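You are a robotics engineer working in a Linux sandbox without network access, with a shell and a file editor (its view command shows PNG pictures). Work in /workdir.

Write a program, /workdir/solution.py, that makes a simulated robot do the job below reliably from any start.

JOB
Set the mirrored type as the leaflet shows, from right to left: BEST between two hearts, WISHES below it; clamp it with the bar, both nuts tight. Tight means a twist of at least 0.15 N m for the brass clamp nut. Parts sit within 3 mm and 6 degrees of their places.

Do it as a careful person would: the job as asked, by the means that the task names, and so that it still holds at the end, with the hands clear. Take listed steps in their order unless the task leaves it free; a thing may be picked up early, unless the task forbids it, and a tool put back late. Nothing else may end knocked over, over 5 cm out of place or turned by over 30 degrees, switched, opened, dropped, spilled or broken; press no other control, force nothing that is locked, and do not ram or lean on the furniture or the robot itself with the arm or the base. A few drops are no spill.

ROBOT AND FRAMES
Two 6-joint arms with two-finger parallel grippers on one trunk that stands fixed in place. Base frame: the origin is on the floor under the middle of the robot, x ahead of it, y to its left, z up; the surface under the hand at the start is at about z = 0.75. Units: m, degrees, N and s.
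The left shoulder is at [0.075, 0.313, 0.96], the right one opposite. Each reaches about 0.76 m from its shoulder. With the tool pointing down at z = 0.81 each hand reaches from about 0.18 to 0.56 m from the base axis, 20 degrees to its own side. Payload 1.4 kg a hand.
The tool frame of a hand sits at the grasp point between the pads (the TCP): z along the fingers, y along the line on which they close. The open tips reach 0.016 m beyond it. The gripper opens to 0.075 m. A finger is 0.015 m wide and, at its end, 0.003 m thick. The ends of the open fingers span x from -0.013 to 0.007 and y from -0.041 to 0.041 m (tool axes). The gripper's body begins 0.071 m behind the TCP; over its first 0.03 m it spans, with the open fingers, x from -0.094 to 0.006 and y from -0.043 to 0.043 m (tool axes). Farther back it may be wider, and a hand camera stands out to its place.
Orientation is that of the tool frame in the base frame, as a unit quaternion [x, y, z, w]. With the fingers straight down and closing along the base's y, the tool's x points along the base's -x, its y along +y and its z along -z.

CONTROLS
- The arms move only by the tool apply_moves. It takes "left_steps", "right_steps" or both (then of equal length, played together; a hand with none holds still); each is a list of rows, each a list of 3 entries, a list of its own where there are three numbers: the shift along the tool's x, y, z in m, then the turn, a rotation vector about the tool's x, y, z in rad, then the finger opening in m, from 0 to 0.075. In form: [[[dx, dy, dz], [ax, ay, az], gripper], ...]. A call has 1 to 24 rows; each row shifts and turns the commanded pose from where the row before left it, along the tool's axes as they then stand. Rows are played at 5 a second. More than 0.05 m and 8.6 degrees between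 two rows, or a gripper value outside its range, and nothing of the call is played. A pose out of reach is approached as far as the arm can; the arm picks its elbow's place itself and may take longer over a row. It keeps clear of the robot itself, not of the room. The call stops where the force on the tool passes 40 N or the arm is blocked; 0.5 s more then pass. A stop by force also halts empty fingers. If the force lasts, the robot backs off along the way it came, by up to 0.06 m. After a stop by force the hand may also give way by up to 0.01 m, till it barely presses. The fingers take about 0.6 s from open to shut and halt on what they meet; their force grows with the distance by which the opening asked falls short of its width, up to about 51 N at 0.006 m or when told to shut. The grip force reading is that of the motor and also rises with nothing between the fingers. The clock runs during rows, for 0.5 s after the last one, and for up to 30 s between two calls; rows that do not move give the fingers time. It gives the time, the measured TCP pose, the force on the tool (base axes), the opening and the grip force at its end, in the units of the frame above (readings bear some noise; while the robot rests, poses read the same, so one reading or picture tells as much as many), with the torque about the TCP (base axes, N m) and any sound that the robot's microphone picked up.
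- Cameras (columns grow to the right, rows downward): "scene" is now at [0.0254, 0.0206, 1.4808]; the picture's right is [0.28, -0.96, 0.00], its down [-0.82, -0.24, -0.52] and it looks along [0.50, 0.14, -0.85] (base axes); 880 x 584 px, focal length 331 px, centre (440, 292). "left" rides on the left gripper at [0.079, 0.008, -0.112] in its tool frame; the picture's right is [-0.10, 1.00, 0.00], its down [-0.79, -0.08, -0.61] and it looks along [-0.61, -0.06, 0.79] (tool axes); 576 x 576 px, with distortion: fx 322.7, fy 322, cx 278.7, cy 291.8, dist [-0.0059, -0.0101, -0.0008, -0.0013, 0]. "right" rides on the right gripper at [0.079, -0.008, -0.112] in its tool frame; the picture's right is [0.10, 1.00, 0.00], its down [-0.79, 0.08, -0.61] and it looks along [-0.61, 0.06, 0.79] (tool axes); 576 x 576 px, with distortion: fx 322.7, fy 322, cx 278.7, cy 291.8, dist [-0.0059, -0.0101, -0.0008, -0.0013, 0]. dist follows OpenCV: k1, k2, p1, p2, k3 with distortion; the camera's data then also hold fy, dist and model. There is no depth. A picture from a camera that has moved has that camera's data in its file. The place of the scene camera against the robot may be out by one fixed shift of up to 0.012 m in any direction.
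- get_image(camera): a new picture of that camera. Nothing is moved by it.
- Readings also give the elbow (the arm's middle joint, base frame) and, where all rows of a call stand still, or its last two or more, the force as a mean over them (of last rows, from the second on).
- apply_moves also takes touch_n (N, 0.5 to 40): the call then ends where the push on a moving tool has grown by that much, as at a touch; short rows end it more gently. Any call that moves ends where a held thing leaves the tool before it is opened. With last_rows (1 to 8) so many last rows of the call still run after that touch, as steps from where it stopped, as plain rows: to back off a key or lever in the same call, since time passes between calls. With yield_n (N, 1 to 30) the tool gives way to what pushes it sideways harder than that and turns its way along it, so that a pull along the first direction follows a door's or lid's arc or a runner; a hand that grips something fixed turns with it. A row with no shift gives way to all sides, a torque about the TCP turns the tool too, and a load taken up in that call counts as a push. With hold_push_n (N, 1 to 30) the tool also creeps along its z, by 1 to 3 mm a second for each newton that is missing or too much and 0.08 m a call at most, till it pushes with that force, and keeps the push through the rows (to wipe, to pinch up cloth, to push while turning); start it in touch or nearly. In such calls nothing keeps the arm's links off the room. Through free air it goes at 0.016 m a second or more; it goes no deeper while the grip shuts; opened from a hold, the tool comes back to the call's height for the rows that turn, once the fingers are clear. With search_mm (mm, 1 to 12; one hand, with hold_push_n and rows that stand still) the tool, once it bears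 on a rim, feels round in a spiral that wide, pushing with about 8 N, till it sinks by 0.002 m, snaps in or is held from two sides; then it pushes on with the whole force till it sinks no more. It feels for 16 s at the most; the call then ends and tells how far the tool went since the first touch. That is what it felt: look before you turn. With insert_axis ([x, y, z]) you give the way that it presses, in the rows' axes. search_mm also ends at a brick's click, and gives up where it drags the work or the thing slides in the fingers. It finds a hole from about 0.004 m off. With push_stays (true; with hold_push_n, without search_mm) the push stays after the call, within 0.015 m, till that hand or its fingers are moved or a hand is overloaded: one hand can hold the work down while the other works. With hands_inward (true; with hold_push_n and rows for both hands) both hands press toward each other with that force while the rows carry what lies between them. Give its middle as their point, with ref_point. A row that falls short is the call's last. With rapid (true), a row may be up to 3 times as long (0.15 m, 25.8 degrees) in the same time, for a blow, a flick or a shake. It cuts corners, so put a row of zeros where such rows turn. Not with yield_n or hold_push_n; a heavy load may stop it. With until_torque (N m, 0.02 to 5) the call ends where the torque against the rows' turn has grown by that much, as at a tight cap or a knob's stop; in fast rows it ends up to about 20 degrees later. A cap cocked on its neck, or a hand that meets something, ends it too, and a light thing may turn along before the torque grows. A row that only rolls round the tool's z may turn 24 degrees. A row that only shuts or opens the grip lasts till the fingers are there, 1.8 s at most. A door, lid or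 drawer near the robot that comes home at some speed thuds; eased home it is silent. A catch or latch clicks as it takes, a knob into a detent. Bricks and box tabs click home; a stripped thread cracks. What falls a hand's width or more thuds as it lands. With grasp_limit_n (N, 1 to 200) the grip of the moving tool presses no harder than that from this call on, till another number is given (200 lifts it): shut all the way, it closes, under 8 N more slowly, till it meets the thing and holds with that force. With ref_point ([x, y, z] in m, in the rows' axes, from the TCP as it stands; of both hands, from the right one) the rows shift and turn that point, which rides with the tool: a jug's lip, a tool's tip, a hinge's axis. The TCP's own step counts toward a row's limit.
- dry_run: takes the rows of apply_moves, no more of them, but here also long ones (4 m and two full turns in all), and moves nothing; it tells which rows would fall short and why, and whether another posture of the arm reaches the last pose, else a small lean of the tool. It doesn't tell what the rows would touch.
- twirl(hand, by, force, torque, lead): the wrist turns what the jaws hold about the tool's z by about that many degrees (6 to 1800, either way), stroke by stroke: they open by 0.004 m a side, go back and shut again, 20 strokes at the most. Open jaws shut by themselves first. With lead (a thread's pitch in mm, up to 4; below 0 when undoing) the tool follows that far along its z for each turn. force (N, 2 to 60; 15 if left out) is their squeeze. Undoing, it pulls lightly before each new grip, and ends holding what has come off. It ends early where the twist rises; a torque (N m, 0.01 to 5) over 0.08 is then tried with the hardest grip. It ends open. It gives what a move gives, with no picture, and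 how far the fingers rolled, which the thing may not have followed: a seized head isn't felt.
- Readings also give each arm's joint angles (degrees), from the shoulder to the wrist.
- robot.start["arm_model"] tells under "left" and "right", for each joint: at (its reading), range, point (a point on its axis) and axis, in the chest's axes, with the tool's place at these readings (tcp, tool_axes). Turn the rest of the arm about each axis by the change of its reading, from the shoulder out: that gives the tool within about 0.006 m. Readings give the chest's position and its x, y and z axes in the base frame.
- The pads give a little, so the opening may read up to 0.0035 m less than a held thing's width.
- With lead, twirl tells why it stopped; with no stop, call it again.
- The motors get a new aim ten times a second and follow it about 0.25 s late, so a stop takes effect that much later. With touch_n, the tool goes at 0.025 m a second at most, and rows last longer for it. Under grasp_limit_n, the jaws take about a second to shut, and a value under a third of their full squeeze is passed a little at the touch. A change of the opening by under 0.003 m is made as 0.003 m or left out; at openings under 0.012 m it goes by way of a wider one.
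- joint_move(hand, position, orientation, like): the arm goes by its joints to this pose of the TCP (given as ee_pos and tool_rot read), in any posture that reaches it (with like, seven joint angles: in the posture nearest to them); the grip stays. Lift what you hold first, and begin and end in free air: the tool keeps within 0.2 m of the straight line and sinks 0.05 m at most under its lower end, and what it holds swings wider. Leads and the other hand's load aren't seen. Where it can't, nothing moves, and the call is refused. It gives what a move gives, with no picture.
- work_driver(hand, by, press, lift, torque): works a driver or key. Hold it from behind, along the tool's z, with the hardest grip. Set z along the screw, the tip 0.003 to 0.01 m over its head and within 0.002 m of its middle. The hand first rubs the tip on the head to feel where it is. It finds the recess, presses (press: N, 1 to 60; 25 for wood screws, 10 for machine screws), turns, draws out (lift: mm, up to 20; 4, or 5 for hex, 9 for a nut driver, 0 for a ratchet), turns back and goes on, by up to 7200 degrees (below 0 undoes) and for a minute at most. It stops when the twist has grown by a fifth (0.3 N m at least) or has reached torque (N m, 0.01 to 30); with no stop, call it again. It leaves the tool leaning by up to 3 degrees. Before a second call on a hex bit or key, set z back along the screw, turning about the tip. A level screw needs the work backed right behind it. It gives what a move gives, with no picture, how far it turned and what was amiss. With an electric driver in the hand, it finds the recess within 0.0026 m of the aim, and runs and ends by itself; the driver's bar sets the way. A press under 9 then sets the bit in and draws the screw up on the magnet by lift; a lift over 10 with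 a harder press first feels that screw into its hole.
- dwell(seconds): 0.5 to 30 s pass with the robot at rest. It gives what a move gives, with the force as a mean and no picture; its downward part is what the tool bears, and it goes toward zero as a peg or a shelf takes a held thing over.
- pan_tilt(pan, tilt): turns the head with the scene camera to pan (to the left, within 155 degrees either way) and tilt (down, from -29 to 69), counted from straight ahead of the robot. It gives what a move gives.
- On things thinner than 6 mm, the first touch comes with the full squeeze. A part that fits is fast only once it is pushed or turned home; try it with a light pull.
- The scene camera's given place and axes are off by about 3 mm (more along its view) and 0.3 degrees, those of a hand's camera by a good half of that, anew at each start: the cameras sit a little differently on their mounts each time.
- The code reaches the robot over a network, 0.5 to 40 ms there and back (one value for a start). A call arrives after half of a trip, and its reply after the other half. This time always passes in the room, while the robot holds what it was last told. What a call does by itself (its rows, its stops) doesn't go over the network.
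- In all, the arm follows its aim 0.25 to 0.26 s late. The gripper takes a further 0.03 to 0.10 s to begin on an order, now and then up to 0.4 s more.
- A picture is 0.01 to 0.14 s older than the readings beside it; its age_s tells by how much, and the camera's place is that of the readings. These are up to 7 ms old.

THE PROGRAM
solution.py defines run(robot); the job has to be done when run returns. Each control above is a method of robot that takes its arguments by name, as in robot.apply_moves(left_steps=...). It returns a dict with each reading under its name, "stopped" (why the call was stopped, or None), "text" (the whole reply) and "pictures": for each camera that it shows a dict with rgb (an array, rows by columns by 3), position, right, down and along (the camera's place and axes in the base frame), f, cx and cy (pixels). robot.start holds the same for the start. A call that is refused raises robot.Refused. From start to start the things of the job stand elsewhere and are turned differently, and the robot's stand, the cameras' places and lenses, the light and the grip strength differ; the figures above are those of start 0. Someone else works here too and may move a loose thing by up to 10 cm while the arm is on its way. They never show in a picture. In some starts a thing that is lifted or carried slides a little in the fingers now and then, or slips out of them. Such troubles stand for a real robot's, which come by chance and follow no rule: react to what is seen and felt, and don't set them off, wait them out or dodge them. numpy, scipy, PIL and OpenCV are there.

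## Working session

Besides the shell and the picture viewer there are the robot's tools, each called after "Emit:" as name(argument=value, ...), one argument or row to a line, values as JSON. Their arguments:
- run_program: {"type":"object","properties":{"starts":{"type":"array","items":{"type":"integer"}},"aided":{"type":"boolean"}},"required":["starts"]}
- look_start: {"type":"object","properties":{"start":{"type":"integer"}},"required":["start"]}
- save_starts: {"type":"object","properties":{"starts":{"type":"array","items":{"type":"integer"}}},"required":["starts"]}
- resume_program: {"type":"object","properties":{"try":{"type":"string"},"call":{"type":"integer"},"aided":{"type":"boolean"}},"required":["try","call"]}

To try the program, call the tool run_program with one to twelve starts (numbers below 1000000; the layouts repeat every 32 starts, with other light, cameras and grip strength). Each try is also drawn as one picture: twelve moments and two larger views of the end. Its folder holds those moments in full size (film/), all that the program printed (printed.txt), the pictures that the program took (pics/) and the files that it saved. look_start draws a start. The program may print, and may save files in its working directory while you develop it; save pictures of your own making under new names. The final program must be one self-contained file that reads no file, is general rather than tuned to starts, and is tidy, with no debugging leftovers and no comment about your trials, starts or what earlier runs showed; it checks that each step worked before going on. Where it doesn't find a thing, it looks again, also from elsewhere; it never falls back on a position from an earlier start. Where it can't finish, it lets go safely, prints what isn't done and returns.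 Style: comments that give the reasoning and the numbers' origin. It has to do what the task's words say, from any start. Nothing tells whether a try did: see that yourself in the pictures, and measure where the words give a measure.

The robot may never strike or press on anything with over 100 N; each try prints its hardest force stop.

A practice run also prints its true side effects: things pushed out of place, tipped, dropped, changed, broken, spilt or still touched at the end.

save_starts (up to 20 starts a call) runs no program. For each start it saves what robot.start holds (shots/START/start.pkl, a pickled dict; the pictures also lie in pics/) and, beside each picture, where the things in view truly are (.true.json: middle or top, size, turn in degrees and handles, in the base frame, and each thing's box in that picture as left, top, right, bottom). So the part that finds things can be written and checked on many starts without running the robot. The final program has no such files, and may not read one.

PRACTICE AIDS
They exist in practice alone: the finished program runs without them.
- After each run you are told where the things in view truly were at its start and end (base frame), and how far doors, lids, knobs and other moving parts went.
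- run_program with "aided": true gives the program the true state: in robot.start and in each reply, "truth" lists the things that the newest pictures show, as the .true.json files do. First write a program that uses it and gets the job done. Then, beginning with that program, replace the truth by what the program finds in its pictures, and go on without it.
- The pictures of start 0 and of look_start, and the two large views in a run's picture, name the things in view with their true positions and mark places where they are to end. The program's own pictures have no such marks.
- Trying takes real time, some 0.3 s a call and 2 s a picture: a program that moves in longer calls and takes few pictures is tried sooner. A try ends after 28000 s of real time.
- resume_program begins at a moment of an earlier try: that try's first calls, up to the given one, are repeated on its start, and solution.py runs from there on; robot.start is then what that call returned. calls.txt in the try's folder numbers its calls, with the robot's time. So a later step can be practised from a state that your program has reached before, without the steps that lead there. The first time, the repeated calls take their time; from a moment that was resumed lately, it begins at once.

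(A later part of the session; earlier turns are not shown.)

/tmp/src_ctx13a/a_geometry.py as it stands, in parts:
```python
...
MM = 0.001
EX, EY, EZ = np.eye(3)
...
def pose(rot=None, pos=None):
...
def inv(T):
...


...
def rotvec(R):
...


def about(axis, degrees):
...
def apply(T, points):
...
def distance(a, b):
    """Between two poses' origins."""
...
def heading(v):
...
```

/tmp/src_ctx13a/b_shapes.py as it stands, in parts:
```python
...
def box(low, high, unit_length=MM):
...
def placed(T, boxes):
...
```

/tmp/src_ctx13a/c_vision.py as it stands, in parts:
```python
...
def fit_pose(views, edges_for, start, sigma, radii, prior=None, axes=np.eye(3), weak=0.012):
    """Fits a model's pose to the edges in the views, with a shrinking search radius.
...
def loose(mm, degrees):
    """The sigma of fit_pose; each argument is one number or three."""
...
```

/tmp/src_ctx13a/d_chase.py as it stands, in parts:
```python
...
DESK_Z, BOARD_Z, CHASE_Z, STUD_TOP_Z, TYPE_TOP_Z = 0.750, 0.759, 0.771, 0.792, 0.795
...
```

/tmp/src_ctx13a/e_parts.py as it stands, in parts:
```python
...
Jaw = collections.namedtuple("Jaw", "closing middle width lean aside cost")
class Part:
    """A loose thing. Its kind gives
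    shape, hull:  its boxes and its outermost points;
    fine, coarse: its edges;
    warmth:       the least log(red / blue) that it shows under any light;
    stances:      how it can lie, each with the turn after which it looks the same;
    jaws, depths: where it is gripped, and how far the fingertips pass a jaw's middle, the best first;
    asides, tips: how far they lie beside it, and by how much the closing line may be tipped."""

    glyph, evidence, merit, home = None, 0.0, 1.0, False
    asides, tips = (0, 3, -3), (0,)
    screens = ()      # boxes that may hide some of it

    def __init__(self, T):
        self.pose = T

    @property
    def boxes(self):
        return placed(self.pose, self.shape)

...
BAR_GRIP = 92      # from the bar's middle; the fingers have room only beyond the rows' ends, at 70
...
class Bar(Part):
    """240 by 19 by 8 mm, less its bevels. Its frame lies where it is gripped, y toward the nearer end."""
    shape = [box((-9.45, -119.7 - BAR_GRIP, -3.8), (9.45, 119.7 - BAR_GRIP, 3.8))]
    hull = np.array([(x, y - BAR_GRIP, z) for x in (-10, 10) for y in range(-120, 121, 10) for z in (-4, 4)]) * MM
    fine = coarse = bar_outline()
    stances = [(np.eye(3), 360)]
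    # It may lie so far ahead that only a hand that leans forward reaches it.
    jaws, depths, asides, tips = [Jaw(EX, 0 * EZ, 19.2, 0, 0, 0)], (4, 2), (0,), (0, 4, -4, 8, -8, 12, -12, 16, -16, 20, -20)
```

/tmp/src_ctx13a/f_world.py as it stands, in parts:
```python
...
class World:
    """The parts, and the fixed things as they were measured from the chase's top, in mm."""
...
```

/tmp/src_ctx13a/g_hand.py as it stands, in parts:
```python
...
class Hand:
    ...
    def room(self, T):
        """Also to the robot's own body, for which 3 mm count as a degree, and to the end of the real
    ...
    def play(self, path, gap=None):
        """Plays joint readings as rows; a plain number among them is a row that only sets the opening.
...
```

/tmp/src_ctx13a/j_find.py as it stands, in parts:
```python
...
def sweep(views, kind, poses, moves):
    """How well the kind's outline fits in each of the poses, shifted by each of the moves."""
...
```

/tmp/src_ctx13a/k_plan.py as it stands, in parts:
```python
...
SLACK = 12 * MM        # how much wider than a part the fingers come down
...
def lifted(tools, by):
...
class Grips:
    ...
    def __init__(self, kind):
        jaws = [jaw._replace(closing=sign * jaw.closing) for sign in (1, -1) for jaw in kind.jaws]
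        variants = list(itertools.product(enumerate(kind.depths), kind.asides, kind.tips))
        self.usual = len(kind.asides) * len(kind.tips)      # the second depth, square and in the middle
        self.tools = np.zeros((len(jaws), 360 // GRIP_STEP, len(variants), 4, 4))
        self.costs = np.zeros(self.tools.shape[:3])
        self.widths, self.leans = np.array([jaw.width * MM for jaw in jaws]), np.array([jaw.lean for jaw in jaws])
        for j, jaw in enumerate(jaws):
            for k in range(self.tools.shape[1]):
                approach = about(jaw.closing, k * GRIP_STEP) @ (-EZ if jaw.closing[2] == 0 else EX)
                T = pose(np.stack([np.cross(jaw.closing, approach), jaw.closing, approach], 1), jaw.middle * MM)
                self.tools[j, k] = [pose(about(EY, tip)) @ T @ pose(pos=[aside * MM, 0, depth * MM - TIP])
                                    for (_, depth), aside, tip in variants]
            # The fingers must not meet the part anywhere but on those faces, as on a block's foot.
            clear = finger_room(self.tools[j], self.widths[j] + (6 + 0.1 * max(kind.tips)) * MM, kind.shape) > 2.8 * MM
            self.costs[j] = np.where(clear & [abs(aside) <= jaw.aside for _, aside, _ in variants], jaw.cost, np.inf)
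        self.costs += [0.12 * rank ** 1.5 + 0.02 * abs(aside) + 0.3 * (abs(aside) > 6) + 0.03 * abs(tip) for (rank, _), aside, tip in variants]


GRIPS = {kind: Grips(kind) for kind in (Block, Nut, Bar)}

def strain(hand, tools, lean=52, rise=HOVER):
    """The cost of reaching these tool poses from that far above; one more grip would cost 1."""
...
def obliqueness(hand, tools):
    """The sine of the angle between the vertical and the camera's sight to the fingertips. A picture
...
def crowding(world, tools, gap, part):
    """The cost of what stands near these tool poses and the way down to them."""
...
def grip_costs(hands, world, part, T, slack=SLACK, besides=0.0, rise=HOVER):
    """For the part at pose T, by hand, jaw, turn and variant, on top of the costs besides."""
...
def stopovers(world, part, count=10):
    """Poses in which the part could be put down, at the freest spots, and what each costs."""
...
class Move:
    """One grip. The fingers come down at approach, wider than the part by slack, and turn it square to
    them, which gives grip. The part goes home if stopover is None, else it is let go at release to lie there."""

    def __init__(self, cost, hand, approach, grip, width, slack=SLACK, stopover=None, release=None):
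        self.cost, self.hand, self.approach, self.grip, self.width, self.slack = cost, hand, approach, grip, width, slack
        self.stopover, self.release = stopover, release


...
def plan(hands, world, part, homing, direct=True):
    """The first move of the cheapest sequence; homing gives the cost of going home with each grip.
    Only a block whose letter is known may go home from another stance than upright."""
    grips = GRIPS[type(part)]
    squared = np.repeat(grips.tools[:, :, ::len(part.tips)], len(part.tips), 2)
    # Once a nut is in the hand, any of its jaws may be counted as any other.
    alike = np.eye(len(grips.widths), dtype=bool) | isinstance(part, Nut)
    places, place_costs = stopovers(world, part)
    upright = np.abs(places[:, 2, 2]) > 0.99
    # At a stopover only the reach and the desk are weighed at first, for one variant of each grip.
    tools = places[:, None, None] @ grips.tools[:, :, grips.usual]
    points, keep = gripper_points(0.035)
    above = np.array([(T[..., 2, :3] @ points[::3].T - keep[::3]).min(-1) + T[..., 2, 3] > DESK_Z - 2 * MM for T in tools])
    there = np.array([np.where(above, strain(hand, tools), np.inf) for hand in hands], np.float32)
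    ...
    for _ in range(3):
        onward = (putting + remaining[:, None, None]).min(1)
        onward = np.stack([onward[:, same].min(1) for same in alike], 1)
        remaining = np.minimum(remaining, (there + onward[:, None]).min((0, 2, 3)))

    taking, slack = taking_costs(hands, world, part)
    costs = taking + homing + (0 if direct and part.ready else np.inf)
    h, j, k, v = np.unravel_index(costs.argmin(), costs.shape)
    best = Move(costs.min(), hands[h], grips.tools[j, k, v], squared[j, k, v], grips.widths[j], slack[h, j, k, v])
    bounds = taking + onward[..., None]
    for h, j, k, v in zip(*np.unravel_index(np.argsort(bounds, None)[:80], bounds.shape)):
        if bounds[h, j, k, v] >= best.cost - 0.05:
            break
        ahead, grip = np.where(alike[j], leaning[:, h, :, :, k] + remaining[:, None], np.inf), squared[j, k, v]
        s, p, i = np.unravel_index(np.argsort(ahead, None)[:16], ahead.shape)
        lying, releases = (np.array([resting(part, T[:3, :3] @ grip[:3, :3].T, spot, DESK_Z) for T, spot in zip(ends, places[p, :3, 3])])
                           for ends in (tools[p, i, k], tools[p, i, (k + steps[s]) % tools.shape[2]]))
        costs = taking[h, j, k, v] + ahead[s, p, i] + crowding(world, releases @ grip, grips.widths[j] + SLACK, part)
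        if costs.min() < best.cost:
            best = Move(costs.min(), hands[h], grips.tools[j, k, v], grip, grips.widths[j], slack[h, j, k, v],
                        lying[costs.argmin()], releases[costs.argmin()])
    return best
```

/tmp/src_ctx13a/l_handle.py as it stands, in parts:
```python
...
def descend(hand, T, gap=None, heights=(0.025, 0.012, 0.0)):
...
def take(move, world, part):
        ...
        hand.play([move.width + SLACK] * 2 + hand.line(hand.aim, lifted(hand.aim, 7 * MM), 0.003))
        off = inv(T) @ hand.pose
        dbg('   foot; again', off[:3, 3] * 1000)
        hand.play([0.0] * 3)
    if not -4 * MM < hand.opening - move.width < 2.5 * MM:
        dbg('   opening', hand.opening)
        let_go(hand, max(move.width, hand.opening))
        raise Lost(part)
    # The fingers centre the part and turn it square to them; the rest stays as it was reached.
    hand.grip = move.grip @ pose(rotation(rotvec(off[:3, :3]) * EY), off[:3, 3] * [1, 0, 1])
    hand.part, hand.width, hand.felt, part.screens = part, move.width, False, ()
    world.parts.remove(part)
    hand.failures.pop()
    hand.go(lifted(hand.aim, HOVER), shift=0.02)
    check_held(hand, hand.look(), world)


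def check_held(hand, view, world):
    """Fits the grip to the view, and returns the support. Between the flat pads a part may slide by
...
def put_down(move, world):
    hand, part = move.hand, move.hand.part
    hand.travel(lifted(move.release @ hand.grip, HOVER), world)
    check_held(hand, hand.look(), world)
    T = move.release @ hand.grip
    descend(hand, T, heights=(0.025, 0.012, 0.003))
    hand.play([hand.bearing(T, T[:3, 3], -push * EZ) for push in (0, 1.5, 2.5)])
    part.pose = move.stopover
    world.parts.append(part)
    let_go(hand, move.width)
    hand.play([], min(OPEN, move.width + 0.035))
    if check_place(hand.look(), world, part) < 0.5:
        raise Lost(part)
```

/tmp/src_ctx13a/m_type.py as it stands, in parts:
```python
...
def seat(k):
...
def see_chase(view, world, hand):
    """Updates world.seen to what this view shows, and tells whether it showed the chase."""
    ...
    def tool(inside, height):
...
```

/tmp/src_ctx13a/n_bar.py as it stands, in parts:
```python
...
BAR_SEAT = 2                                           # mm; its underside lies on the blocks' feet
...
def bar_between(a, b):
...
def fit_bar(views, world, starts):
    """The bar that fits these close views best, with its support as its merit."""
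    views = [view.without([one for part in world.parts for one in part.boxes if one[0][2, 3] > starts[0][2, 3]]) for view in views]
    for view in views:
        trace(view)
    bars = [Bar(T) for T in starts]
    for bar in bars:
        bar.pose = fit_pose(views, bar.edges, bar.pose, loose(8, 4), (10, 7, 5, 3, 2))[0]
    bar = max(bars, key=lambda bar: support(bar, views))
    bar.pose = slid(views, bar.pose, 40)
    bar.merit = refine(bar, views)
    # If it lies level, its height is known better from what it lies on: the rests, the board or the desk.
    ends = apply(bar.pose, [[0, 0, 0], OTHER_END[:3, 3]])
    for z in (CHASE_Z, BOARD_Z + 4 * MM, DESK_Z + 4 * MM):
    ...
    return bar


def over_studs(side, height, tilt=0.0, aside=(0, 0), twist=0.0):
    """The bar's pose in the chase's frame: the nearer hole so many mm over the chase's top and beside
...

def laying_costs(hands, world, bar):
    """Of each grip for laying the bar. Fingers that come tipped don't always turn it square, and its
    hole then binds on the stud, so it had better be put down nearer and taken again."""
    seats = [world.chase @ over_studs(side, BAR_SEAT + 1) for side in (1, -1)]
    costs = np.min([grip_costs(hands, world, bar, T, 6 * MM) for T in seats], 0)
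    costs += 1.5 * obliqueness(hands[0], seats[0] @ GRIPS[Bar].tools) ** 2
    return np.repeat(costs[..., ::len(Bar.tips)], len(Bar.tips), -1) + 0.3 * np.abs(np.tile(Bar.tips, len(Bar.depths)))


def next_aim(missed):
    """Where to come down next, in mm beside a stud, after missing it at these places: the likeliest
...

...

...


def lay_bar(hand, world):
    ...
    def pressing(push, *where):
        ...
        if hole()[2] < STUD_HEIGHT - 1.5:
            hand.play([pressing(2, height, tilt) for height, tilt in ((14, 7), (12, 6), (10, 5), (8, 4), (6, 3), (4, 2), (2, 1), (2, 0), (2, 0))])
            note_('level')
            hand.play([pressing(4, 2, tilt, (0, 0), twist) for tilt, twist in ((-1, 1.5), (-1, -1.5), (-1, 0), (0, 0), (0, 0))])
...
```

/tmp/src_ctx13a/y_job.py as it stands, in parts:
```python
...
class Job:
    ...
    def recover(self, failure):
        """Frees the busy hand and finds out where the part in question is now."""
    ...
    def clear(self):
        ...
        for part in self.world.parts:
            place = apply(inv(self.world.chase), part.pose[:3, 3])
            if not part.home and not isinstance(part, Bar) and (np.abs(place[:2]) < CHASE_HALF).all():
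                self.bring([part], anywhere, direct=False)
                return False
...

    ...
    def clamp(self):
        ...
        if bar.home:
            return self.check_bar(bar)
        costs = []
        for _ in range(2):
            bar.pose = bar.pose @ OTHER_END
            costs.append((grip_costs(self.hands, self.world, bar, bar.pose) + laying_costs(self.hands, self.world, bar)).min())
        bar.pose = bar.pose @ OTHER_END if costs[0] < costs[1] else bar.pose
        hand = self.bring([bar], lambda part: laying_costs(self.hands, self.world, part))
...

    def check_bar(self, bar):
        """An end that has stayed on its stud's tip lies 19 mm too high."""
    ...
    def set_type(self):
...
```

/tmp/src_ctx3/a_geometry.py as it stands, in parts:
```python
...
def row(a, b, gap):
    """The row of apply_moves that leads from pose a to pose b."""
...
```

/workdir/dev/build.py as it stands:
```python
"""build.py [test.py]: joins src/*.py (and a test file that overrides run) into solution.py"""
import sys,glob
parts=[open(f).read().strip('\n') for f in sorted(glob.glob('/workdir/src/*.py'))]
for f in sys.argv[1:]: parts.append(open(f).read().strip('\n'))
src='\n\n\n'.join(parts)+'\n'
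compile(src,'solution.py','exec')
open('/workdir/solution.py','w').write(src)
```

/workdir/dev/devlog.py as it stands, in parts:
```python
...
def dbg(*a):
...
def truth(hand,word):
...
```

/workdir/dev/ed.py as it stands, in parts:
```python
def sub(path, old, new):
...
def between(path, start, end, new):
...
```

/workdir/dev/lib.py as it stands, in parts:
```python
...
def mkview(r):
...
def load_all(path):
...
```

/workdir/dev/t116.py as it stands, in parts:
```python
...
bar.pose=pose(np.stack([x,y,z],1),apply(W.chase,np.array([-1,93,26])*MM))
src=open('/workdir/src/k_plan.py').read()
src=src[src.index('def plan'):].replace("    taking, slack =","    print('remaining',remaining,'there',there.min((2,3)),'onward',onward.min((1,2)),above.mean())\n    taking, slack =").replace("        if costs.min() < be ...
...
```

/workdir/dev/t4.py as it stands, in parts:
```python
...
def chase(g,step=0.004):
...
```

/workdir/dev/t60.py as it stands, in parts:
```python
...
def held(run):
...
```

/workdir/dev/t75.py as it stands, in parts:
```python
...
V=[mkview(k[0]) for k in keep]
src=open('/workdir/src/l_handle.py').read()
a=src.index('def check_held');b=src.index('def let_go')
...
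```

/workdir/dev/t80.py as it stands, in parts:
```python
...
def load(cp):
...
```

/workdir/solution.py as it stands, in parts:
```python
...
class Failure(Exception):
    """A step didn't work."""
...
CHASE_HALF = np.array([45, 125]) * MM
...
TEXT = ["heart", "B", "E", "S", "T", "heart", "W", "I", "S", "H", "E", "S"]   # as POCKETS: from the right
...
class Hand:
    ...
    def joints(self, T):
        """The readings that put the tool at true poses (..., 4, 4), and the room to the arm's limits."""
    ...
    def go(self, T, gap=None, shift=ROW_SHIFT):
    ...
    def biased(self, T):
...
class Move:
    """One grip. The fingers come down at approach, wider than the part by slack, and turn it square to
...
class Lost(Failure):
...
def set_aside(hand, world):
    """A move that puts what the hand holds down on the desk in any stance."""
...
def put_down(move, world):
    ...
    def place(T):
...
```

```bash
cd /workdir/dev; python3 - <<'E'
from ed import *
sub('e_parts.py','''    asides, tips: how far they lie beside it, and by how much the closing line may be tipped."""

    glyph, evidence, merit, home = None, 0.0, 1.0, False
    asides, tips = (0, 3, -3), (0,)
''','''    asides, tips: how far they lie beside it, and by how much the closing line may be tipped;
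    drop:         from how high it may be let go where the fingers stick out under it."""

    glyph, evidence, merit, home = None, 0.0, 1.0, False
    asides, tips, drop = (0, 3, -3), (0,), 0.0
''')
between('e_parts.py','''    # It may lie so far ahead that only''',None,'''    jaws, depths, asides = [Jaw(EX, 0 * EZ, 19.2, 0, 0, 0), Jaw(EX, -BAR_GRIP * EY, 19.2, 0, 0, 0.3)], (4, 2, 0, -2), (0,)
    # It may lie so far ahead that only a hand that leans forward reaches it.
    tips, drop, ready = (0, 4, -4, 8, -8, 12, -12, 16, -16, 20, -20), 5 * MM, True
''')
sub('k_plan.py','''for (rank, _), aside, tip in variants]
''','''for (rank, _), aside, tip in variants]
        # As they shut, tipped fingers turn the part their way by about 2 degrees; friction keeps the rest.
        self.held = np.array([pose(about(EY, -np.clip(tip / 2, -2, 2))) for _, _, tip in variants]) @ self.tools
''')
sub('k_plan.py','''    """One grip. The fingers come down at approach, wider than the part by slack, and turn it square to
    them, which gives grip. The part goes home''','''    """One grip. The fingers come down at approach, wider than the part by slack, and hold it at grip.
    The part goes home''')
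sub('k_plan.py','''    squared = np.repeat(grips.tools[:, :, ::len(part.tips)], len(part.tips), 2)
''','')
sub('k_plan.py','squared[j, k, v], grips.widths[j], slack','grips.held[j, k, v], grips.widths[j], slack')
sub('k_plan.py','''        ahead, grip = np.where(alike[j], leaning[:, h, :, :, k] + remaining[:, None], np.inf), squared[j, k, v]
''','''        ahead = np.where(alike[j], leaning[:, h, :, :, k] + remaining[:, None], np.inf)
        grip, square_on = grips.held[j, k, v], grips.tools[j, k, grips.usual, :3, :3]
''')
sub('k_plan.py','T[:3, :3] @ grip[:3, :3].T, spot','T[:3, :3] @ square_on.T, spot')
sub('k_plan.py','''        costs = taking[h, j, k, v] + ahead[s, p, i] + crowding(world, releases @ grip, grips.widths[j] + SLACK, part)
''','''        ends = lifted(releases @ grip, part.drop)
        costs = taking[h, j, k, v] + ahead[s, p, i] + crowding(world, ends, grips.widths[j] + SLACK, part)
        costs[hands[h].room(ends) < 4] = np.inf
''')
sub('l_handle.py','descend(hand, T, heights=(0.025, 0.012, 0.003))','descend(hand, T, heights=(0.025, 0.012, 0.003 + part.drop))')
sub('l_handle.py','# The fingers centre the part and turn it square to them; the rest stays as it was reached.','# The fingers centre the part and turn it toward their faces; the rest stays as it was reached.')
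between('n_bar.py','def laying_costs','def next_aim','''def laying_costs(hands, world, bar):
    """Of each grip for laying the bar. The last 4 mm it may fall, if the fingers meet the chase."""
    seats = [world.chase @ over_studs(side, BAR_SEAT + 4) for side in (1, -1)]
    costs = np.min([grip_costs(hands, world, bar, T, 6 * MM) for T in seats], 0)
    return costs + 1.5 * obliqueness(hands[0], seats[0] @ GRIPS[Bar].tools) ** 2


''')
sub('n_bar.py','''            hand.play([pressing(2, height, tilt) for height, tilt in ((14, 7), (12, 6), (10, 5), (8, 4), (6, 3), (4, 2), (2, 1), (2, 0), (2, 0))])
''','''            # Its lower edge may land on a block that stands a little out of its row. Swinging it from
            # side to side slides it off before much of a load has built up.
            hand.play([pressing(2, max(BAR_SEAT, 14 - 0.4 * row), 8 - row / 4.5, (0, 0), (2, 2, 2, -2, -2, -2)[row % 6]) for row in range(37)])
''')
sub('n_bar.py','''    bars = [Bar(T) for T in starts]
''','''    # The head's camera may have it a centimetre aside, where the board's edge would pass for one of its own.
    poses = np.array([T @ pose(about(EZ, turn), [aside * MM, 0, 0]) for T in starts for turn in (-2, -1, 0, 1, 2) for aside in range(-14, 15, 2)])
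    scores = sweep(views, Bar, poses, np.zeros((1, 3)))[:, 0].reshape(len(starts), -1)
    bars = [Bar(T) for T in (*starts, *poses.reshape(len(starts), -1, 4, 4)[np.arange(len(starts)), scores.argmax(1)])]
''')
E
cat > t119.py <<'E'
# bar finder on the first survey views, with perturbed head estimates
from lib import *
import lib
lib.dbg=lambda *a:None
rng=np.random.default_rng(0)
for d in sorted(glob.glob('/workdir/runs/03[56]_start*/views.pkl')):
    run=d.split('/')[-2]
    R=[]
    with open(d,'rb') as f:
        try:
            while len(R)<30: R.append(pickle.load(f))
        except Exception: pass
    R=[r for r in R if r['tag']=='survey' and not r.get('parts')]
    if not R: continue
    C=pickle.load(open(f'/workdir/runs/{run}/C.pkl','rb'))['C'];W=World(C)
    out=[];t=time.time()
    for off in ((-12,-12),(9,9),(12,6),(-5,3)):
        eye=np.array([.03,0,1.48])
        ends=[apply(C,np.array([97+o,y+rng.normal()*3,2])*MM) for o,y in zip(off,(120,-120))]
        options=[[eye+(e-eye)*((CHASE_Z+z*MM-eye[2])/(e[2]-eye[2])) for z in (0,-17,-8,28)] for e in ends]
        bar=fit_bar([mkview(r) for r in R],W,[bar_between(a,b) for a,b in itertools.product(*options)])
        out.append('%.2f %s'%(bar.merit,((inv(C)@bar.pose)[:3,3]*1000).round()))
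    print(run,len(R),*out,'%.1fs'%((time.time()-t)/4),flush=True)
E
python3 t119.py
```

```text
035_start10 6 0.85 [98. 93.  0.] 0.85 [98. 93.  0.] 0.85 [98. 93.  0.] 0.85 [98. 93.  0.] 4.0s
035_start19 6 0.80 [98. 92.  0.] 0.80 [98. 92.  0.] 0.80 [98. 92.  0.] 0.80 [98. 92.  0.] 3.8s
035_start2 6 0.87 [97. 93.  0.] 0.87 [97. 93.  0.] 0.87 [97. 93.  0.] 0.87 [97. 93.  0.] 3.8s
035_start22 6 0.80 [95. 91.  0.] 0.87 [97. 91. -0.] 0.87 [97. 91. -0.] 0.79 [95. 92.  0.] 3.6s
035_start24 6 0.81 [97. 92.  1.] 0.81 [97. 92.  1.] 0.81 [97. 92.  1.] 0.81 [97. 92.  1.] 3.8s
035_start31 6 0.78 [98. 91. -0.] 0.76 [98. 90. -0.] 0.79 [98. 91. -0.] 0.79 [98. 91. -0.] 3.9s
035_start36 6 0.82 [98. 92.  0.] 0.82 [98. 92.  0.] 0.82 [98. 92.  0.] 0.82 [98. 92.  0.] 3.7s
035_start50 6 0.81 [97. 91.  0.] 0.81 [97. 91.  0.] 0.81 [97. 91.  0.] 0.81 [97. 91.  0.] 4.0s
035_start8 6 0.83 [99. 90.  0.] 0.83 [99. 90.  0.] 0.83 [99. 90.  0.] 0.83 [99. 90.  0.] 3.9s
036_start65 6 0.86 [98. 91.  0.] 0.86 [98. 91.  0.] 0.86 [98. 91.  0.] 0.86 [98. 91.  0.] 4.4s
036_start66 6 0.78 [97. 92.  0.] 0.78 [97. 92.  0.] 0.80 [97. 93.  0.] 0.79 [97. 93.  0.] 4.0s
036_start67 6 0.75 [100.  91.   0.] 0.75 [100.  91.   0.] 0.75 [100.  91.   0.] 0.75 [100.  91.   0.] 3.9s
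036_start68 6 0.77 [97. 93. -0.] 0.78 [97. 93. -0.] 0.78 [97. 93. -0.] 0.78 [97. 93. -0.] 3.8s
036_start73 6 0.84 [97. 93.  0.] 0.85 [97. 93.  0.] 0.85 [97. 93.  0.] 0.84 [97. 93.  0.] 4.5s
036_start74 6 0.69 [96. 90.  0.] 0.69 [96. 90.  0.] 0.69 [96. 90.  0.] 0.69 [96. 90.  0.] 4.1s
036_start82 6 0.80 [97. 93.  2.] 0.80 [97. 92. -0.] 0.79 [97. 92. -0.] 0.79 [97. 92. -0.] 3.8s
036_start83 6 0.85 [97. 93.  1.] 0.85 [97. 93.  1.] 0.85 [97. 93.  1.] 0.85 [97. 93.  1.] 3.9s
036_start86 6 0.78 [97. 93.  0.] 0.79 [96. 93.  0.] 0.78 [96. 93.  0.] 0.80 [96. 92.  0.] 3.7s
036_start88 6 0.80 [99. 91.  0.] 0.80 [99. 91.  0.] 0.80 [99. 91.  0.] 0.80 [99. 91.  0.] 3.6s
```

```bash
cd /workdir/dev; python3 - <<'E'
from ed import *
sub('y_job.py','''            place = apply(inv(self.world.chase), part.pose[:3, 3])
            if not part.home and not isinstance(part, Bar) and (np.abs(place[:2]) < CHASE_HALF).all():
''','''            place = apply(inv(self.world.chase) @ part.pose, part.hull.mean(0))
            if not part.home and (np.abs(place[:2]) < CHASE_HALF).all():
''')
sub('y_job.py','''            return self.check_bar(bar)
        costs = []
''','''            return self.check_bar(bar)
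        if len(self.world.type) < len(TEXT):      # a bar that falls may knock a block out
            self.set_type()
            return False
        costs = []
''')
E
cat > x_bar2.py <<'E'
# stress test of the bar: PLAN letters: r = lay, lift off, back on the rests; d = lay, lift off, drop it somewhere; s = ... stopover
PLAN=open('/workdir/dev/bar_plan.txt').read().split()[0]
class Again(BaseException): pass
_let_go=let_go;_MODE=[0]
def let_go(hand,width,slack=SLACK):
    if _MODE[0] and isinstance(hand.part,Bar) and hand.part.home: raise Again
    _let_go(hand,width,slack)
_lay=Job.lay_bar
def _stress(self):
    W=self.world;rng=np.random.default_rng(int(abs(W.chase[0,3])*1e7)+len(PLAN))
    for c in PLAN:
        _MODE[0]=1
        try: _lay(self);dbg('UNEXPECTED home');return
        except Again: pass
        finally: _MODE[0]=0
        hand=self.busy;bar=hand.part;bar.home=False;W.parts.remove(bar)
        side=np.sign(apply(inv(W.chase),hand.pose[:3,3])[1])
        dbg('CYCLE',c,truth(hand,'bar'))
        try:
            hand.play([hand.joints(hand.biased(W.seen@over_studs(side,h,t,(0,0),w)@hand.grip))[0] for h,t,w in ((4,1,1),(6,2,-1),(8,3,1),(10,4,-1),(13,5,1),(16,6,-1),(19,7,0),(23,8,0),(28,8,0),(35,8,0),(45,8,0))])
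            hand.go(hand.biased(W.seen@over_studs(side,50,0)@hand.grip))
            if c=='r':
                T=W.chase@pose(pos=[.096,0,0])@over_studs(side,-4)
                if hand.room(T@hand.grip)<4: c='s'
                else: put_down(Move(0,hand,hand.grip,hand.grip,hand.width,SLACK,T,T),W)
            if c=='s': put_down(set_aside(hand,W),W)
            if c=='d':
                for _ in range(30):
                    T=W.chase@pose(pos=[rng.uniform(-.01,.1),rng.uniform(-.01,.01),0])@over_studs(side,rng.uniform(35,60),rng.uniform(0,6),(0,0),rng.uniform(-4,4))
                    if hand.room(T@hand.grip)>4: break
                hand.go(hand.biased(T@hand.grip));hand.play([.035]*5);hand.play([0.]*4);dbg('DROPPED from',apply(inv(W.chase),T[:3,3])*1000,truth(hand,'bar'))
                raise Failure('dropped')
        except Failure as f:
            dbg('   test:',f);self.recover(f)
    _lay(self)
Job.lay_bar=_stress
if 'nonuts' in open('/workdir/dev/bar_plan.txt').read(): Job.tighten=lambda self:None
E
echo "rrrsrddd nonuts" > bar_plan.txt; python3 t115.py | head -8; cd ..; python3 dev/build.py dev/devlog.py dev/x_main.py dev/x_bar2.py; python3 -c "import ast;ast.parse(open('solution.py').read())"
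```

```text
taking [2.15 1.45]
 strain [np.float64(0.7340436787108335), np.float64(0.4484133475929434)]
2.297552168421875 None
(np.int64(1), np.int64(2), np.int64(4), np.int64(3)) [[ 0.16  0.97 -0.19  0.5 ]
 [ 0.75  0.01  0.66 -0.11]
 [ 0.65 -0.25 -0.72  0.8 ]
 [ 0.    0.    0.    1.  ]]
taking [1.38 2.62]
```

Emit:
resume_program(
  try="036_start83",
  call=719,
  aided=true,
)

```text
start 83: the program crashed; ended at 1132 s after 136 calls; force stops 0; side effects: type bar is still touched; picture: runs/037_start83/film.png
truly, at the start (base frame, m): heart type block middle [0.444, 0.264, 0.774], turned -134.0 degrees; letter b type block middle [0.596, -0.172, 0.774], turned 32.0 degrees; letter e type block middle [0.549, 0.223, 0.774], turned 21.0 degrees; letter s type block middle [0.537, -0.179, 0.774], turned 53.0 degrees; heart type block middle [0.603, -0.243, 0.774], turned 159.0 degrees; letter w type block middle [0.463, 0.342, 0.76], turned 68.0 degrees; letter i type block middle [0.395, -0.179, 0.765], turned 172.0 degrees; letter s type block middle [0.531, -0.376, 0.764], turned 6.0 degrees; letter h type block middle [0.458, -0.321, 0.774], turned 141.0 degrees; letter e type block middle [0.599, 0.17, 0.774], turned -90.0 degrees; letter s type block middle [0.419, 0.206, 0.76], turned 170.0 degrees; clamp bar middle [0.601, -0.01, 0.771], turned -90.0 degrees; brass clamp nut middle [0.577, -0.352, 0.762], turned -4.0 degrees; brass clamp nut middle [0.379, -0.284, 0.755], turned -105.0 degrees; letter n type block middle [0.479, 0.17, 0.774], turned -90.0 degrees; letter f type block middle [0.539, 0.17, 0.774], turned -90.0 degrees
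truly, at the end (base frame, m): heart type block middle [0.526, 0.051, 0.78], turned -91.0 degrees; letter b type block middle [0.526, -0.045, 0.78], turned -91.0 degrees; letter e type block middle [0.526, -0.021, 0.78], turned -91.0 degrees; letter s type block middle [0.526, 0.003, 0.78], turned -91.0 degrees; letter t type block middle [0.526, 0.027, 0.78], turned -91.0 degrees; heart type block middle [0.526, -0.069, 0.78], turned -91.0 degrees; letter w type block middle [0.482, -0.069, 0.78], turned -89.0 degrees; letter i type block middle [0.482, -0.045, 0.78], turned -90.0 degrees; letter s type block middle [0.482, -0.021, 0.78], turned -90.0 degrees; letter h type block middle [0.482, 0.003, 0.78], turned -90.0 degrees; letter e type block middle [0.482, 0.027, 0.78], turned -89.0 degrees; letter s type block middle [0.482, 0.051, 0.78], turned -90.0 degrees; clamp bar middle [0.507, -0.015, 0.837], turned -89.0 degrees; brass clamp nut middle [0.577, -0.352, 0.762], turned -4.0 degrees; brass clamp nut middle [0.379, -0.284, 0.755], turned -105.0 degrees; steel type chase middle [0.504, -0.009, 0.775], turned -90.0 degrees
truly, parts that move: desk top left drawer slides from 0 (shut) to 330 (open) mm: 0 at the start, 0 to 0 on the way, 0 at the end; desk top right drawer slides from 0 (shut) to 330 (open) mm: 0 at the start, 0 to 0 on the way, 0 at the end
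GAVE UP there is no place to put the bar down
Traceback (most recent call last):
  File "solution.py", line 2739, in run
    job.finish()
    ~~~~~~~~~~^^
  File "solution.py", line 2604, in finish
    self.recover(None)
    ~~~~~~~~~~~~^^^^^^
  File "solution.py", line 2397, in recover
    put_down(set_aside(hand, self.world), self.world)
             ~~~~~~~~~^^^^^^^^^^^^^^^^^^
  File "solution.py", line 1734, in set_aside
    raise Failure(f"there is no place to put the {hand.part.name} down")
<run_path>.Failure: there is no place to put the bar down
```

```bash
cd /workdir; grep -v "chase \[" runs/037_start83/dev.txt | cut -c1-200
```

```text
restored /workdir/runs/036_start83/cp_type.pkl
## bar right cost 2.21 at [ 97. -91.   1.] up [-0.  0.  1.] z [ 0.49  0.14 -0.86] w 19.2 home t=944
   reached [-0.86 -0.44  1.74]
   took 0.86 [ 1.52  0.74 -2.6 ] 0.2 0.0194
   held 0.7907876370887347
   hover [ 2.63 -0.69 26.3 ] [ 2.83 -2.69 55.67] [-7.82  0.44 -0.08] 0.0194 [([1, -2, 42], 8, -90.0)]
   land [ 0.66  0.99 14.17] [ 0.8  -1.28 45.37] [-8.31  0.1  -0.04] 0.0194 [([-1, 0, 31], 9, -90.0)]
   level [0.73 2.34 6.88] [-4.33  2.13 15.01] [-2.15 -0.08  1.34] 0.019 [([-4, 0, 21], 8, -88.0)]
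   press [0.49 2.09 6.31] [ 0.54  2.03 11.36] [-1.34  0.14 -0.02] 0.0186 [([-2, 0, 21], 9, -89.0)]
CYCLE r [([-2, 0, 21], 9, -89.0)]
## bar right cost 2.24 at [ 93. -92.   1.] up [ 0. -0.  1.] z [ 0.5   0.14 -0.86] w 19.2 home t=989
   reached [-0.87 -0.48  1.31]
   took 0.83 [ 2.72  0.97 -2.48] 0.1 0.0198
   held 0.7440128465179189
   hover [ 0.75  0.83 26.02] [ 0.49 -1.4  56.97] [-8.24  0.3   0.05] 0.0194 [([0, -2, 41], 8, -91.0)]
   land [ 0.09  0.41 11.9 ] [-0.12 -1.55 40.94] [-7.73  0.14  0.05] 0.0194 [([-2, 0, 27], 8, -90.0)]
   level [1.4  1.05 5.53] [-1.22  0.95 11.59] [-1.6  -0.74  0.71] 0.0194 [([-1, 1, 10], 2, -90.0)]
   press [1.6  0.34 5.33] [0.43 0.32 8.11] [-0.74 -0.08  0.31] 0.0194 [([-1, 1, 9], 2, -90.0)]
CYCLE r [([-1, 1, 9], 2, -90.0)]
## bar right cost 2.20 at [ 96. -92.  -0.] up [-0.  0.  1.] z [ 0.5   0.14 -0.86] w 19.2 home t=1027
   reached [-0.04 -0.5   0.01]
   took 0.83 [ 1.13  0.47 -1.64] 0.2 0.0194
   held 0.7445444059976943
   hover [-0.35  0.45 24.04] [ 0.25 -1.61 53.85] [-7.93  0.21 -0.17] 0.0194 [([-2, -2, 40], 8, -90.0)]
   land [ 0.1  1.  14.3] [ 0.35 -1.16 44.75] [-8.1   0.24 -0.08] 0.0194 [([-1, 0, 31], 8, -90.0)]
   level [0.42 2.06 2.91] [-1.57  1.94  9.83] [-1.83 -1.16  0.55] 0.019 [([-1, 1, 11], 4, -90.0)]
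   press [0.38 0.71 3.28] [0.41 0.68 6.87] [-0.95 -0.21 -0.  ] 0.019 [([-1, 1, 10], 4, -90.0)]
CYCLE r [([-1, 1, 10], 4, -90.0)]
## bar right cost 2.25 at [ 95. -93.   1.] up [ 0. -0.  1.] z [ 0.5   0.14 -0.86] w 19.2 home t=1064
   reached [-1.9  -2.46  4.48]
   FAIL: the bar isn't where it should be
   bar 0.84 [91.91 91.96  0.35] [-0.01  1.   -0.  ] [-0.  0.  1.]
## bar right cost 2.69 at [ 94. -92.   1.] up [0. 0. 1.] z [ 0.49  0.14 -0.86] w 19.2 home t=1100
   reached [-0.88 -0.52  0.06]
   took 0.86 [ 1.56  0.56 -0.73] 0.1 0.0186
   held 0.76203987477344
   hover [ 0.05 -0.41 23.77] [ 0.77 -2.48 53.64] [-7.95  0.06 -0.2 ] 0.0186 [([-2, -2, 40], 10, -90.0)]
   land [ 0.88  1.1  13.38] [-0.67 -1.14 44.34] [-8.24  0.05  0.41] 0.0186 [([-2, -1, 31], 10, -90.0)]
   level [0.22 2.5  7.14] [-5.9   2.2  16.74] [-2.54 -0.6   1.64] 0.0186 [([-5, -1, 28], 12, -88.0)]
   press [-0.4   2.43  6.77] [-1.43  2.33 13.25] [-1.72 -0.39  0.28] 0.0186 [([-3, -1, 28], 12, -89.0)]
CYCLE s [([-3, -1, 28], 12, -89.0)]
   test: there is no place to put the bar down
>> GAVE UP there is no place to put the bar down
Traceback (most recent call last):
  File "solution.py", line 2739, in run
    job.finish()
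    ~~~~~~~~~~^^
  File "solution.py", line 2604, in finish
    self.recover(None)
    ~~~~~~~~~~~~^^^^^^
  File "solution.py", line 2397, in recover
    put_down(set_aside(hand, self.world), self.world)
             ~~~~~~~~~^^^^^^^^^^^^^^^^^^
  File "solution.py", line 1734, in set_aside
    raise Failure(f"there is no place to put the {hand.part.name} down")
<run_path>.Failure: there is no place to put the bar down
```

```bash
cd /workdir/dev; cat > t120.py <<'E'
from lib import *
import lib,types
lib.dbg=lambda *a:None
for run in sys.argv[1:]:
  for d in sorted(glob.glob(f'/workdir/runs/{run}_start*/views.pkl')):
    run=d.split('/')[-2]
    R=[r for r in load_all(d) if r['tag'] in('bar','take') and r['grip'] is not None and r['parts'][-1][0]=='Bar']
    C=pickle.load(open(f'/workdir/runs/{run}/C.pkl','rb'))['C']
    for r in R:
        v=mkview(r);W=World(C);W.seen=r['seen']
        for kind,T,g in r['parts'][:-1]:
            p=globals()[kind](T);p.glyph=g
            k=[k for k in range(12) if distance(T,C@seat(k))<.001]
            if k:p.home=True;p.pocket=k[0]
            W.parts.append(p)
        hand=types.SimpleNamespace(part=Bar(np.eye(4)),grip=r['grip'],holding=True,width=r['width'],felt=False,name='x')
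        m=check_held(hand,v,W)
        see_chase(v,W,hand)
        part=Bar(v.tool@inv(hand.grip));vv=copy.copy(v);vv.free=np.ones_like(v.free)
        half=9.6
        part.screens=placed(v.tool,[box((-60,s*(half+.3),-60),(6.5,s*(half+9),16)) for s in(-1,1)])+W.type_boxes
        out=[]
        for sg in (loose((1,.01,.01),(.01,.01,1.5)),loose((1,.5,1),(1.5,.01,1.5)),loose((1,.5,1),(1.5,3,1.5))):
            T,share,n=fit_pose([vv],part.edges,part.pose,sg,(4,3,2,2))
            o=inv(part.pose)@T
            out.append('%s %s %.2f'%((o[:3,3]*1000).round(1),np.degrees(rotvec(o[:3,:3])).round(2),share))
        print(run,r['hand'][0],r['tag'],'%.2f'%m,'seen yaw %.2f'%(heading(W.seen[:3,0])-heading(C[:3,0])),*out,sep=' | ')
E
python3 t120.py 036 037
```

```text
036_start65 | l | take | 0.80 | seen yaw 0.22 | [-0.2 -0.   0. ] [-0.   -0.    0.33] 0.99 | [-0.2  0.   0.3] [-1.    0.    0.28] 0.99 | [-0.2  0.   0.3] [-0.99 -0.32  0.29] 0.99
036_start65 | l | bar | 0.75 | seen yaw 0.27 | [-0.2  0.   0. ] [-0.   -0.    0.35] 0.94 | [-0.2  0.1 -0.1] [-0.25  0.    0.33] 0.93 | [-0.1  0.1 -0.1] [-0.23 -0.29  0.34] 0.93
036_start65 | l | bar | 0.74 | seen yaw 0.11 | [-0.1  0.   0. ] [ 0.   -0.    0.38] 0.91 | [-0.1  0.1 -0.1] [-0.09  0.    0.35] 0.90 | [-0.1  0.1 -0. ] [-0.27 -0.29  0.32] 0.90
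036_start65 | l | bar | 0.76 | seen yaw 0.07 | [-0.1  0.  -0. ] [ 0.   -0.    0.21] 0.85 | [-0.1  0.1 -0.1] [-0.08  0.    0.2 ] 0.85 | [-0.1  0.1 -0.1] [-0.09 -0.17  0.2 ] 0.85
036_start65 | l | bar | 0.78 | seen yaw 0.04 | [-0.1  0.   0. ] [ 0.   -0.    0.16] 0.93 | [-0.1  0.  -0.2] [0.17 0.   0.19] 0.95 | [-0.1  0.1 -0.2] [ 0.27 -0.12  0.2 ] 0.96
036_start65 | l | bar | 0.75 | seen yaw 0.25 | [ 0.  0. -0.] [ 0.   -0.    0.07] 0.87 | [-0.   0.1  0.1] [-0.78  0.    0.26] 0.90 | [0.  0.1 0.1] [-0.67 -0.52  0.26] 0.93
036_start65 | l | bar | 0.73 | seen yaw 0.04 | [ 0. -0.  0.] [-0.   -0.   -0.19] 0.79 | [-0.1  0.   0.5] [-1.75 -0.   -0.09] 0.95 | [-0.   0.   0.5] [-1.78 -0.7  -0.07] 0.95
036_start66 | l | take | 0.78 | seen yaw 0.19 | [ 0.3 -0.   0. ] [-0.   0.  -0.4] 1.00 | [ 0.3  0.1 -0.1] [-0.68 -0.   -0.42] 1.00 | [ 0.3  0.1 -0.1] [-0.58  0.38 -0.42] 1.00
036_start66 | l | bar | 0.73 | seen yaw 0.21 | [ 0.1  0.  -0. ] [-0.    0.   -0.46] 0.82 | [0.1 0.  0.1] [-0.62 -0.   -0.5 ] 0.84 | [0.1 0.  0.1] [-0.64  0.09 -0.49] 0.84
036_start67 | l | take | 0.64 | seen yaw 0.13 | [ 0. -0.  0.] [-0.   -0.   -0.01] 0.73 | [-0.  -0.1  0.5] [-0.98 -0.   -0.15] 0.78 | [-0.  -0.1  0.5] [-1.02 -0.42 -0.15] 0.78
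036_start67 | l | bar | 0.68 | seen yaw 0.40 | [ 0.1 -0.   0. ] [-0.   -0.   -0.09] 0.90 | [ 0.1 -0.   0.8] [-2.01 -0.   -0.4 ] 0.94 | [ 0.1 -0.   0.8] [-2.23 -0.66 -0.44] 0.97
036_start68 | l | take | 0.87 | seen yaw 0.25 | [0. 0. 0.] [-0.    0.   -0.01] 0.97 | [-0.   0.   0.1] [-0.42  0.   -0.02] 0.97 | [-0.   0.   0.1] [-0.33  0.82 -0.02] 0.98
036_start68 | l | bar | 0.83 | seen yaw 0.27 | [-0.2 -0.  -0. ] [0.   0.   0.17] 1.00 | [-0.2 -0.  -0. ] [0.13 0.   0.17] 1.00 | [-0.2 -0.  -0.1] [0.22 0.62 0.17] 0.99
036_start73 | r | take | 0.86 | seen yaw 0.05 | [ 0.1 -0.  -0. ] [-0.   -0.   -0.13] 1.00 | [ 0.1  0.  -0.1] [-0.12 -0.   -0.12] 1.00 | [ 0.1  0.  -0.1] [-0.08 -0.28 -0.13] 1.00
036_start73 | r | bar | 0.79 | seen yaw -0.17 | [ 0.1 -0.  -0. ] [-0.   -0.   -0.17] 0.97 | [0.2 0.  0. ] [-0.27 -0.   -0.18] 0.96 | [ 0.2  0.  -0. ] [-0.24 -0.22 -0.19] 0.96
036_start73 | r | bar | 0.78 | seen yaw -0.12 | [ 0.1  0.  -0. ] [-0.   -0.   -0.14] 0.96 | [ 0.1  0.  -0.1] [-0.17 -0.   -0.14] 0.96 | [ 0.1  0.  -0.1] [-0.16 -0.08 -0.14] 0.96
036_start74 | l | take | 0.71 | seen yaw 0.12 | [ 0.2 -0.   0. ] [-0.   -0.   -0.56] 1.00 | [ 0.2 -0.   0.4] [-1.21 -0.   -0.65] 1.00 | [ 0.2 -0.   0.4] [-1.19 -0.2  -0.65] 1.00
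036_start74 | l | bar | 0.72 | seen yaw 0.20 | [ 0.1 -0.  -0. ] [-0.    0.   -0.37] 0.96 | [ 0.1  0.  -0. ] [-0.25 -0.   -0.38] 0.96 | [ 0.1  0.  -0. ] [-0.26  0.86 -0.4 ] 0.95
036_start82 | r | take | 0.58 | seen yaw 0.32 | [0. 0. 0.] [ 0.   -0.   -0.05] 0.52 | [0.2 0.  1.2] [-2.73  0.    0.44] 0.74 | [0.3 0.  1.3] [-3.25 -2.04  0.6 ] 0.77
036_start82 | r | bar | 0.55 | seen yaw -0.09 | [ 0.1 -0.  -0. ] [ 0.    0.   -0.17] 0.50 | [0.2 0.1 1.2] [-2.13  0.    0.38] 0.69 | [0.6 0.1 1.4] [-2.44 -2.61  0.35] 0.71
036_start82 | r | bar | 0.64 | seen yaw 0.05 | [-0.2  0.   0. ] [-0.    0.    0.17] 0.83 | [-0.2 -0.1  0.6] [-0.78 -0.    0.16] 0.83 | [ 0.  -0.1  0.6] [-0.79 -1.31  0.09] 0.89
036_start82 | r | bar | 0.68 | seen yaw -0.05 | [-0.1  0.   0. ] [ 0.   -0.    0.19] 0.90 | [-0.1 -0.   0.1] [0.32 0.   0.17] 0.86 | [-0.  -0.   0.1] [ 0.22 -1.11  0.1 ] 0.91
036_start83 | r | take | 0.82 | seen yaw 0.32 | [-0.1  0.   0. ] [-0.    0.    0.13] 0.99 | [-0.1 -0.   0.4] [-0.8   0.    0.23] 1.00 | [-0.  -0.1  0.4] [-0.93 -1.11  0.25] 1.00
036_start83 | r | bar | 0.82 | seen yaw -0.15 | [-0.1  0.   0. ] [-0.   -0.    0.08] 1.00 | [-0.1 -0.   0.1] [-0.06  0.    0.08] 1.00 | [-0.  -0.   0.1] [-0.14 -0.76  0.1 ] 1.00
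036_start86 | r | take | 0.81 | seen yaw -0.04 | [ 0.4  0.  -0. ] [ 0.   -0.   -0.48] 0.96 | [ 0.4  0.1 -0.2] [ 0.29 -0.   -0.49] 0.95 | [ 0.5  0.  -0.2] [ 0.43 -0.55 -0.51] 0.97
036_start86 | r | bar | 0.74 | seen yaw 0.13 | [ 0.5  0.  -0. ] [ 0.   -0.   -0.53] 0.93 | [ 0.5  0.  -0.2] [ 0.29 -0.   -0.53] 0.91 | [ 0.5  0.  -0.2] [ 0.23 -0.29 -0.53] 0.93
036_start86 | r | bar | 0.79 | seen yaw 0.06 | [ 0.5  0.  -0. ] [ 0.   -0.   -0.46] 0.96 | [ 0.5  0.  -0.1] [ 0.17 -0.   -0.47] 0.96 | [ 0.5  0.  -0.2] [ 0.44 -0.68 -0.47] 0.95
036_start88 | l | take | 0.78 | seen yaw 0.41 | [ 0.3 -0.   0. ] [-0.   -0.   -0.46] 1.00 | [ 0.3 -0.   0.4] [-1.02 -0.   -0.54] 1.00 | [ 0.3 -0.   0.4] [-1.   -0.31 -0.53] 1.00
036_start88 | l | bar | 0.74 | seen yaw -0.00 | [0.2 0.  0. ] [-0.   -0.   -0.34] 1.00 | [ 0.1 -0.   0.1] [-0.09 -0.   -0.35] 1.00 | [ 0.2 -0.   0.2] [-0.1  -0.14 -0.35] 1.00
036_start88 | l | bar | 0.77 | seen yaw -0.07 | [0.1 0.  0. ] [-0.   -0.   -0.28] 0.94 | [ 0.1 -0.   0.2] [-0.28 -0.   -0.3 ] 0.96 | [ 0.1 -0.   0.2] [-0.25 -0.11 -0.3 ] 0.96
037_start83 | r | take | 0.77 | seen yaw 0.24 | [ 0.1 -0.   0. ] [-0.    0.   -0.12] 0.80 | [ 0.1 -0.   0. ] [-0.29  0.   -0.08] 0.81 | [-0.  -0.  -0.2] [ 0.7   4.28 -0.36] 0.99
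037_start83 | r | bar | 0.79 | seen yaw -0.09 | [ 0.2 -0.  -0. ] [-0.   -0.   -0.19] 0.95 | [ 0.1  0.  -0.1] [-0.31 -0.   -0.13] 0.94 | [ 0.2  0.  -0.1] [-0.26 -1.72 -0.13] 0.92
037_start83 | r | bar | 0.76 | seen yaw -0.04 | [ 0.1 -0.   0. ] [-0.    0.   -0.16] 0.77 | [0.2 0.  0.2] [-1.17 -0.   -0.03] 0.78 | [-0.  -0.   0.6] [-1.99  4.09  0.36] 0.99
037_start83 | r | take | 0.75 | seen yaw 0.28 | [ 0.2 -0.  -0. ] [ 0.   -0.   -0.45] 0.79 | [ 0.2 -0.  -0.1] [-0.02  0.   -0.45] 0.79 | [-0.1  0.1 -0.6] [ 1.1   4.69 -0.63] 0.92
037_start83 | r | bar | 0.74 | seen yaw -0.07 | [0.2 0.  0. ] [-0.   -0.   -0.27] 0.91 | [0.2 0.  0. ] [-0.24  0.   -0.23] 0.90 | [ 0.3  0.  -0.1] [ 0.14 -3.31 -0.37] 0.90
037_start83 | r | bar | 0.75 | seen yaw 0.20 | [ 0.2 -0.   0. ] [-0.    0.   -0.19] 0.81 | [ 0.2  0.  -0. ] [-0.2   0.   -0.15] 0.81 | [-0.1  0.1 -0.4] [ 0.59  4.41 -0.3 ] 0.98
037_start83 | r | take | 0.79 | seen yaw 0.27 | [-0.1  0.   0. ] [-0.   0.   0.1] 0.80 | [-0.1 -0.   0.4] [-0.66  0.    0.24] 0.82 | [-0.3 -0.   0.1] [0.32 4.31 0.03] 0.98
037_start83 | r | bar | 0.74 | seen yaw -0.13 | [-0.1 -0.   0. ] [-0.   -0.    0.12] 0.90 | [-0.1 -0.   0.2] [-0.62 -0.    0.25] 0.95 | [-0.  -0.   0.3] [-0.68 -2.54  0.29] 0.91
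037_start83 | r | bar | 0.78 | seen yaw 0.05 | [ 0. -0.  0.] [-0.    0.   -0.05] 0.79 | [ 0.1 -0.   0.1] [-0.5   0.    0.04] 0.78 | [-0.3  0.1 -0.3] [ 0.09  4.59 -0.03] 0.99
037_start83 | r | take | 0.79 | seen yaw 0.09 | [ 0.1 -0.   0. ] [-0.    0.   -0.15] 0.77 | [ 0.1 -0.  -0.1] [-0.1   0.   -0.15] 0.80 | [-0.2  0.1 -0.3] [ 0.02  4.55 -0.11] 0.97
037_start83 | r | bar | 0.76 | seen yaw -0.03 | [ 0.1  0.  -0. ] [-0.   -0.   -0.15] 0.88 | [ 0.1  0.  -0.1] [-0.15 -0.   -0.13] 0.87 | [ 0.2 -0.   0.5] [-1.56  3.77  0.21] 0.98
```

```bash
cd /workdir/dev; cat > t121.py <<'E'
from t80 import *
job=load('/workdir/runs/036_start83/cp_type.pkl')
W=job.world
bar=[p for p in W.parts if isinstance(p,Bar)][0];W.parts.remove(bar)
r=[r for r in load_all('/workdir/runs/037_start83/views.pkl') if r['grip'] is not None][-1]
hand=job.hands[1];hand.part=bar;hand.grip=r['grip'];hand.width=.0192
print(hand.grip)
places,costs=stopovers(W,bar);tools=places@hand.grip
print(costs+strain(hand,tools))
for h in (3,8,12,16): print(h,crowding(W,lifted(tools,h*MM),hand.width+SLACK,bar))
E
python3 t121.py
```

```text
[[ 0.05 -0.99 -0.09  0.  ]
 [-0.87 -0.   -0.5   0.01]
 [ 0.5   0.1  -0.86  0.01]
 [ 0.    0.    0.    1.  ]]
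[inf inf inf inf inf inf inf inf inf inf inf inf inf inf inf inf inf inf inf inf]
3 [inf inf inf inf inf inf inf inf inf inf inf inf inf inf inf inf inf inf inf inf]
8 [0.06 0.06 0.06 0.06 0.06 0.06 0.06 0.06 0.06 0.06 0.06 0.06 0.06 0.06 0.06 0.06 0.06 0.06 0.06 0.06]
12 [0. 0. 0. 0. 0. 0. 0. 0. 0. 0. 0. 0. 0. 0. 0. 0. 0. 0. 0. 0.]
16 [0. 0. 0. 0. 0. 0. 0. 0. 0. 0. 0. 0. 0. 0. 0. 0. 0. 0. 0. 0.]
```

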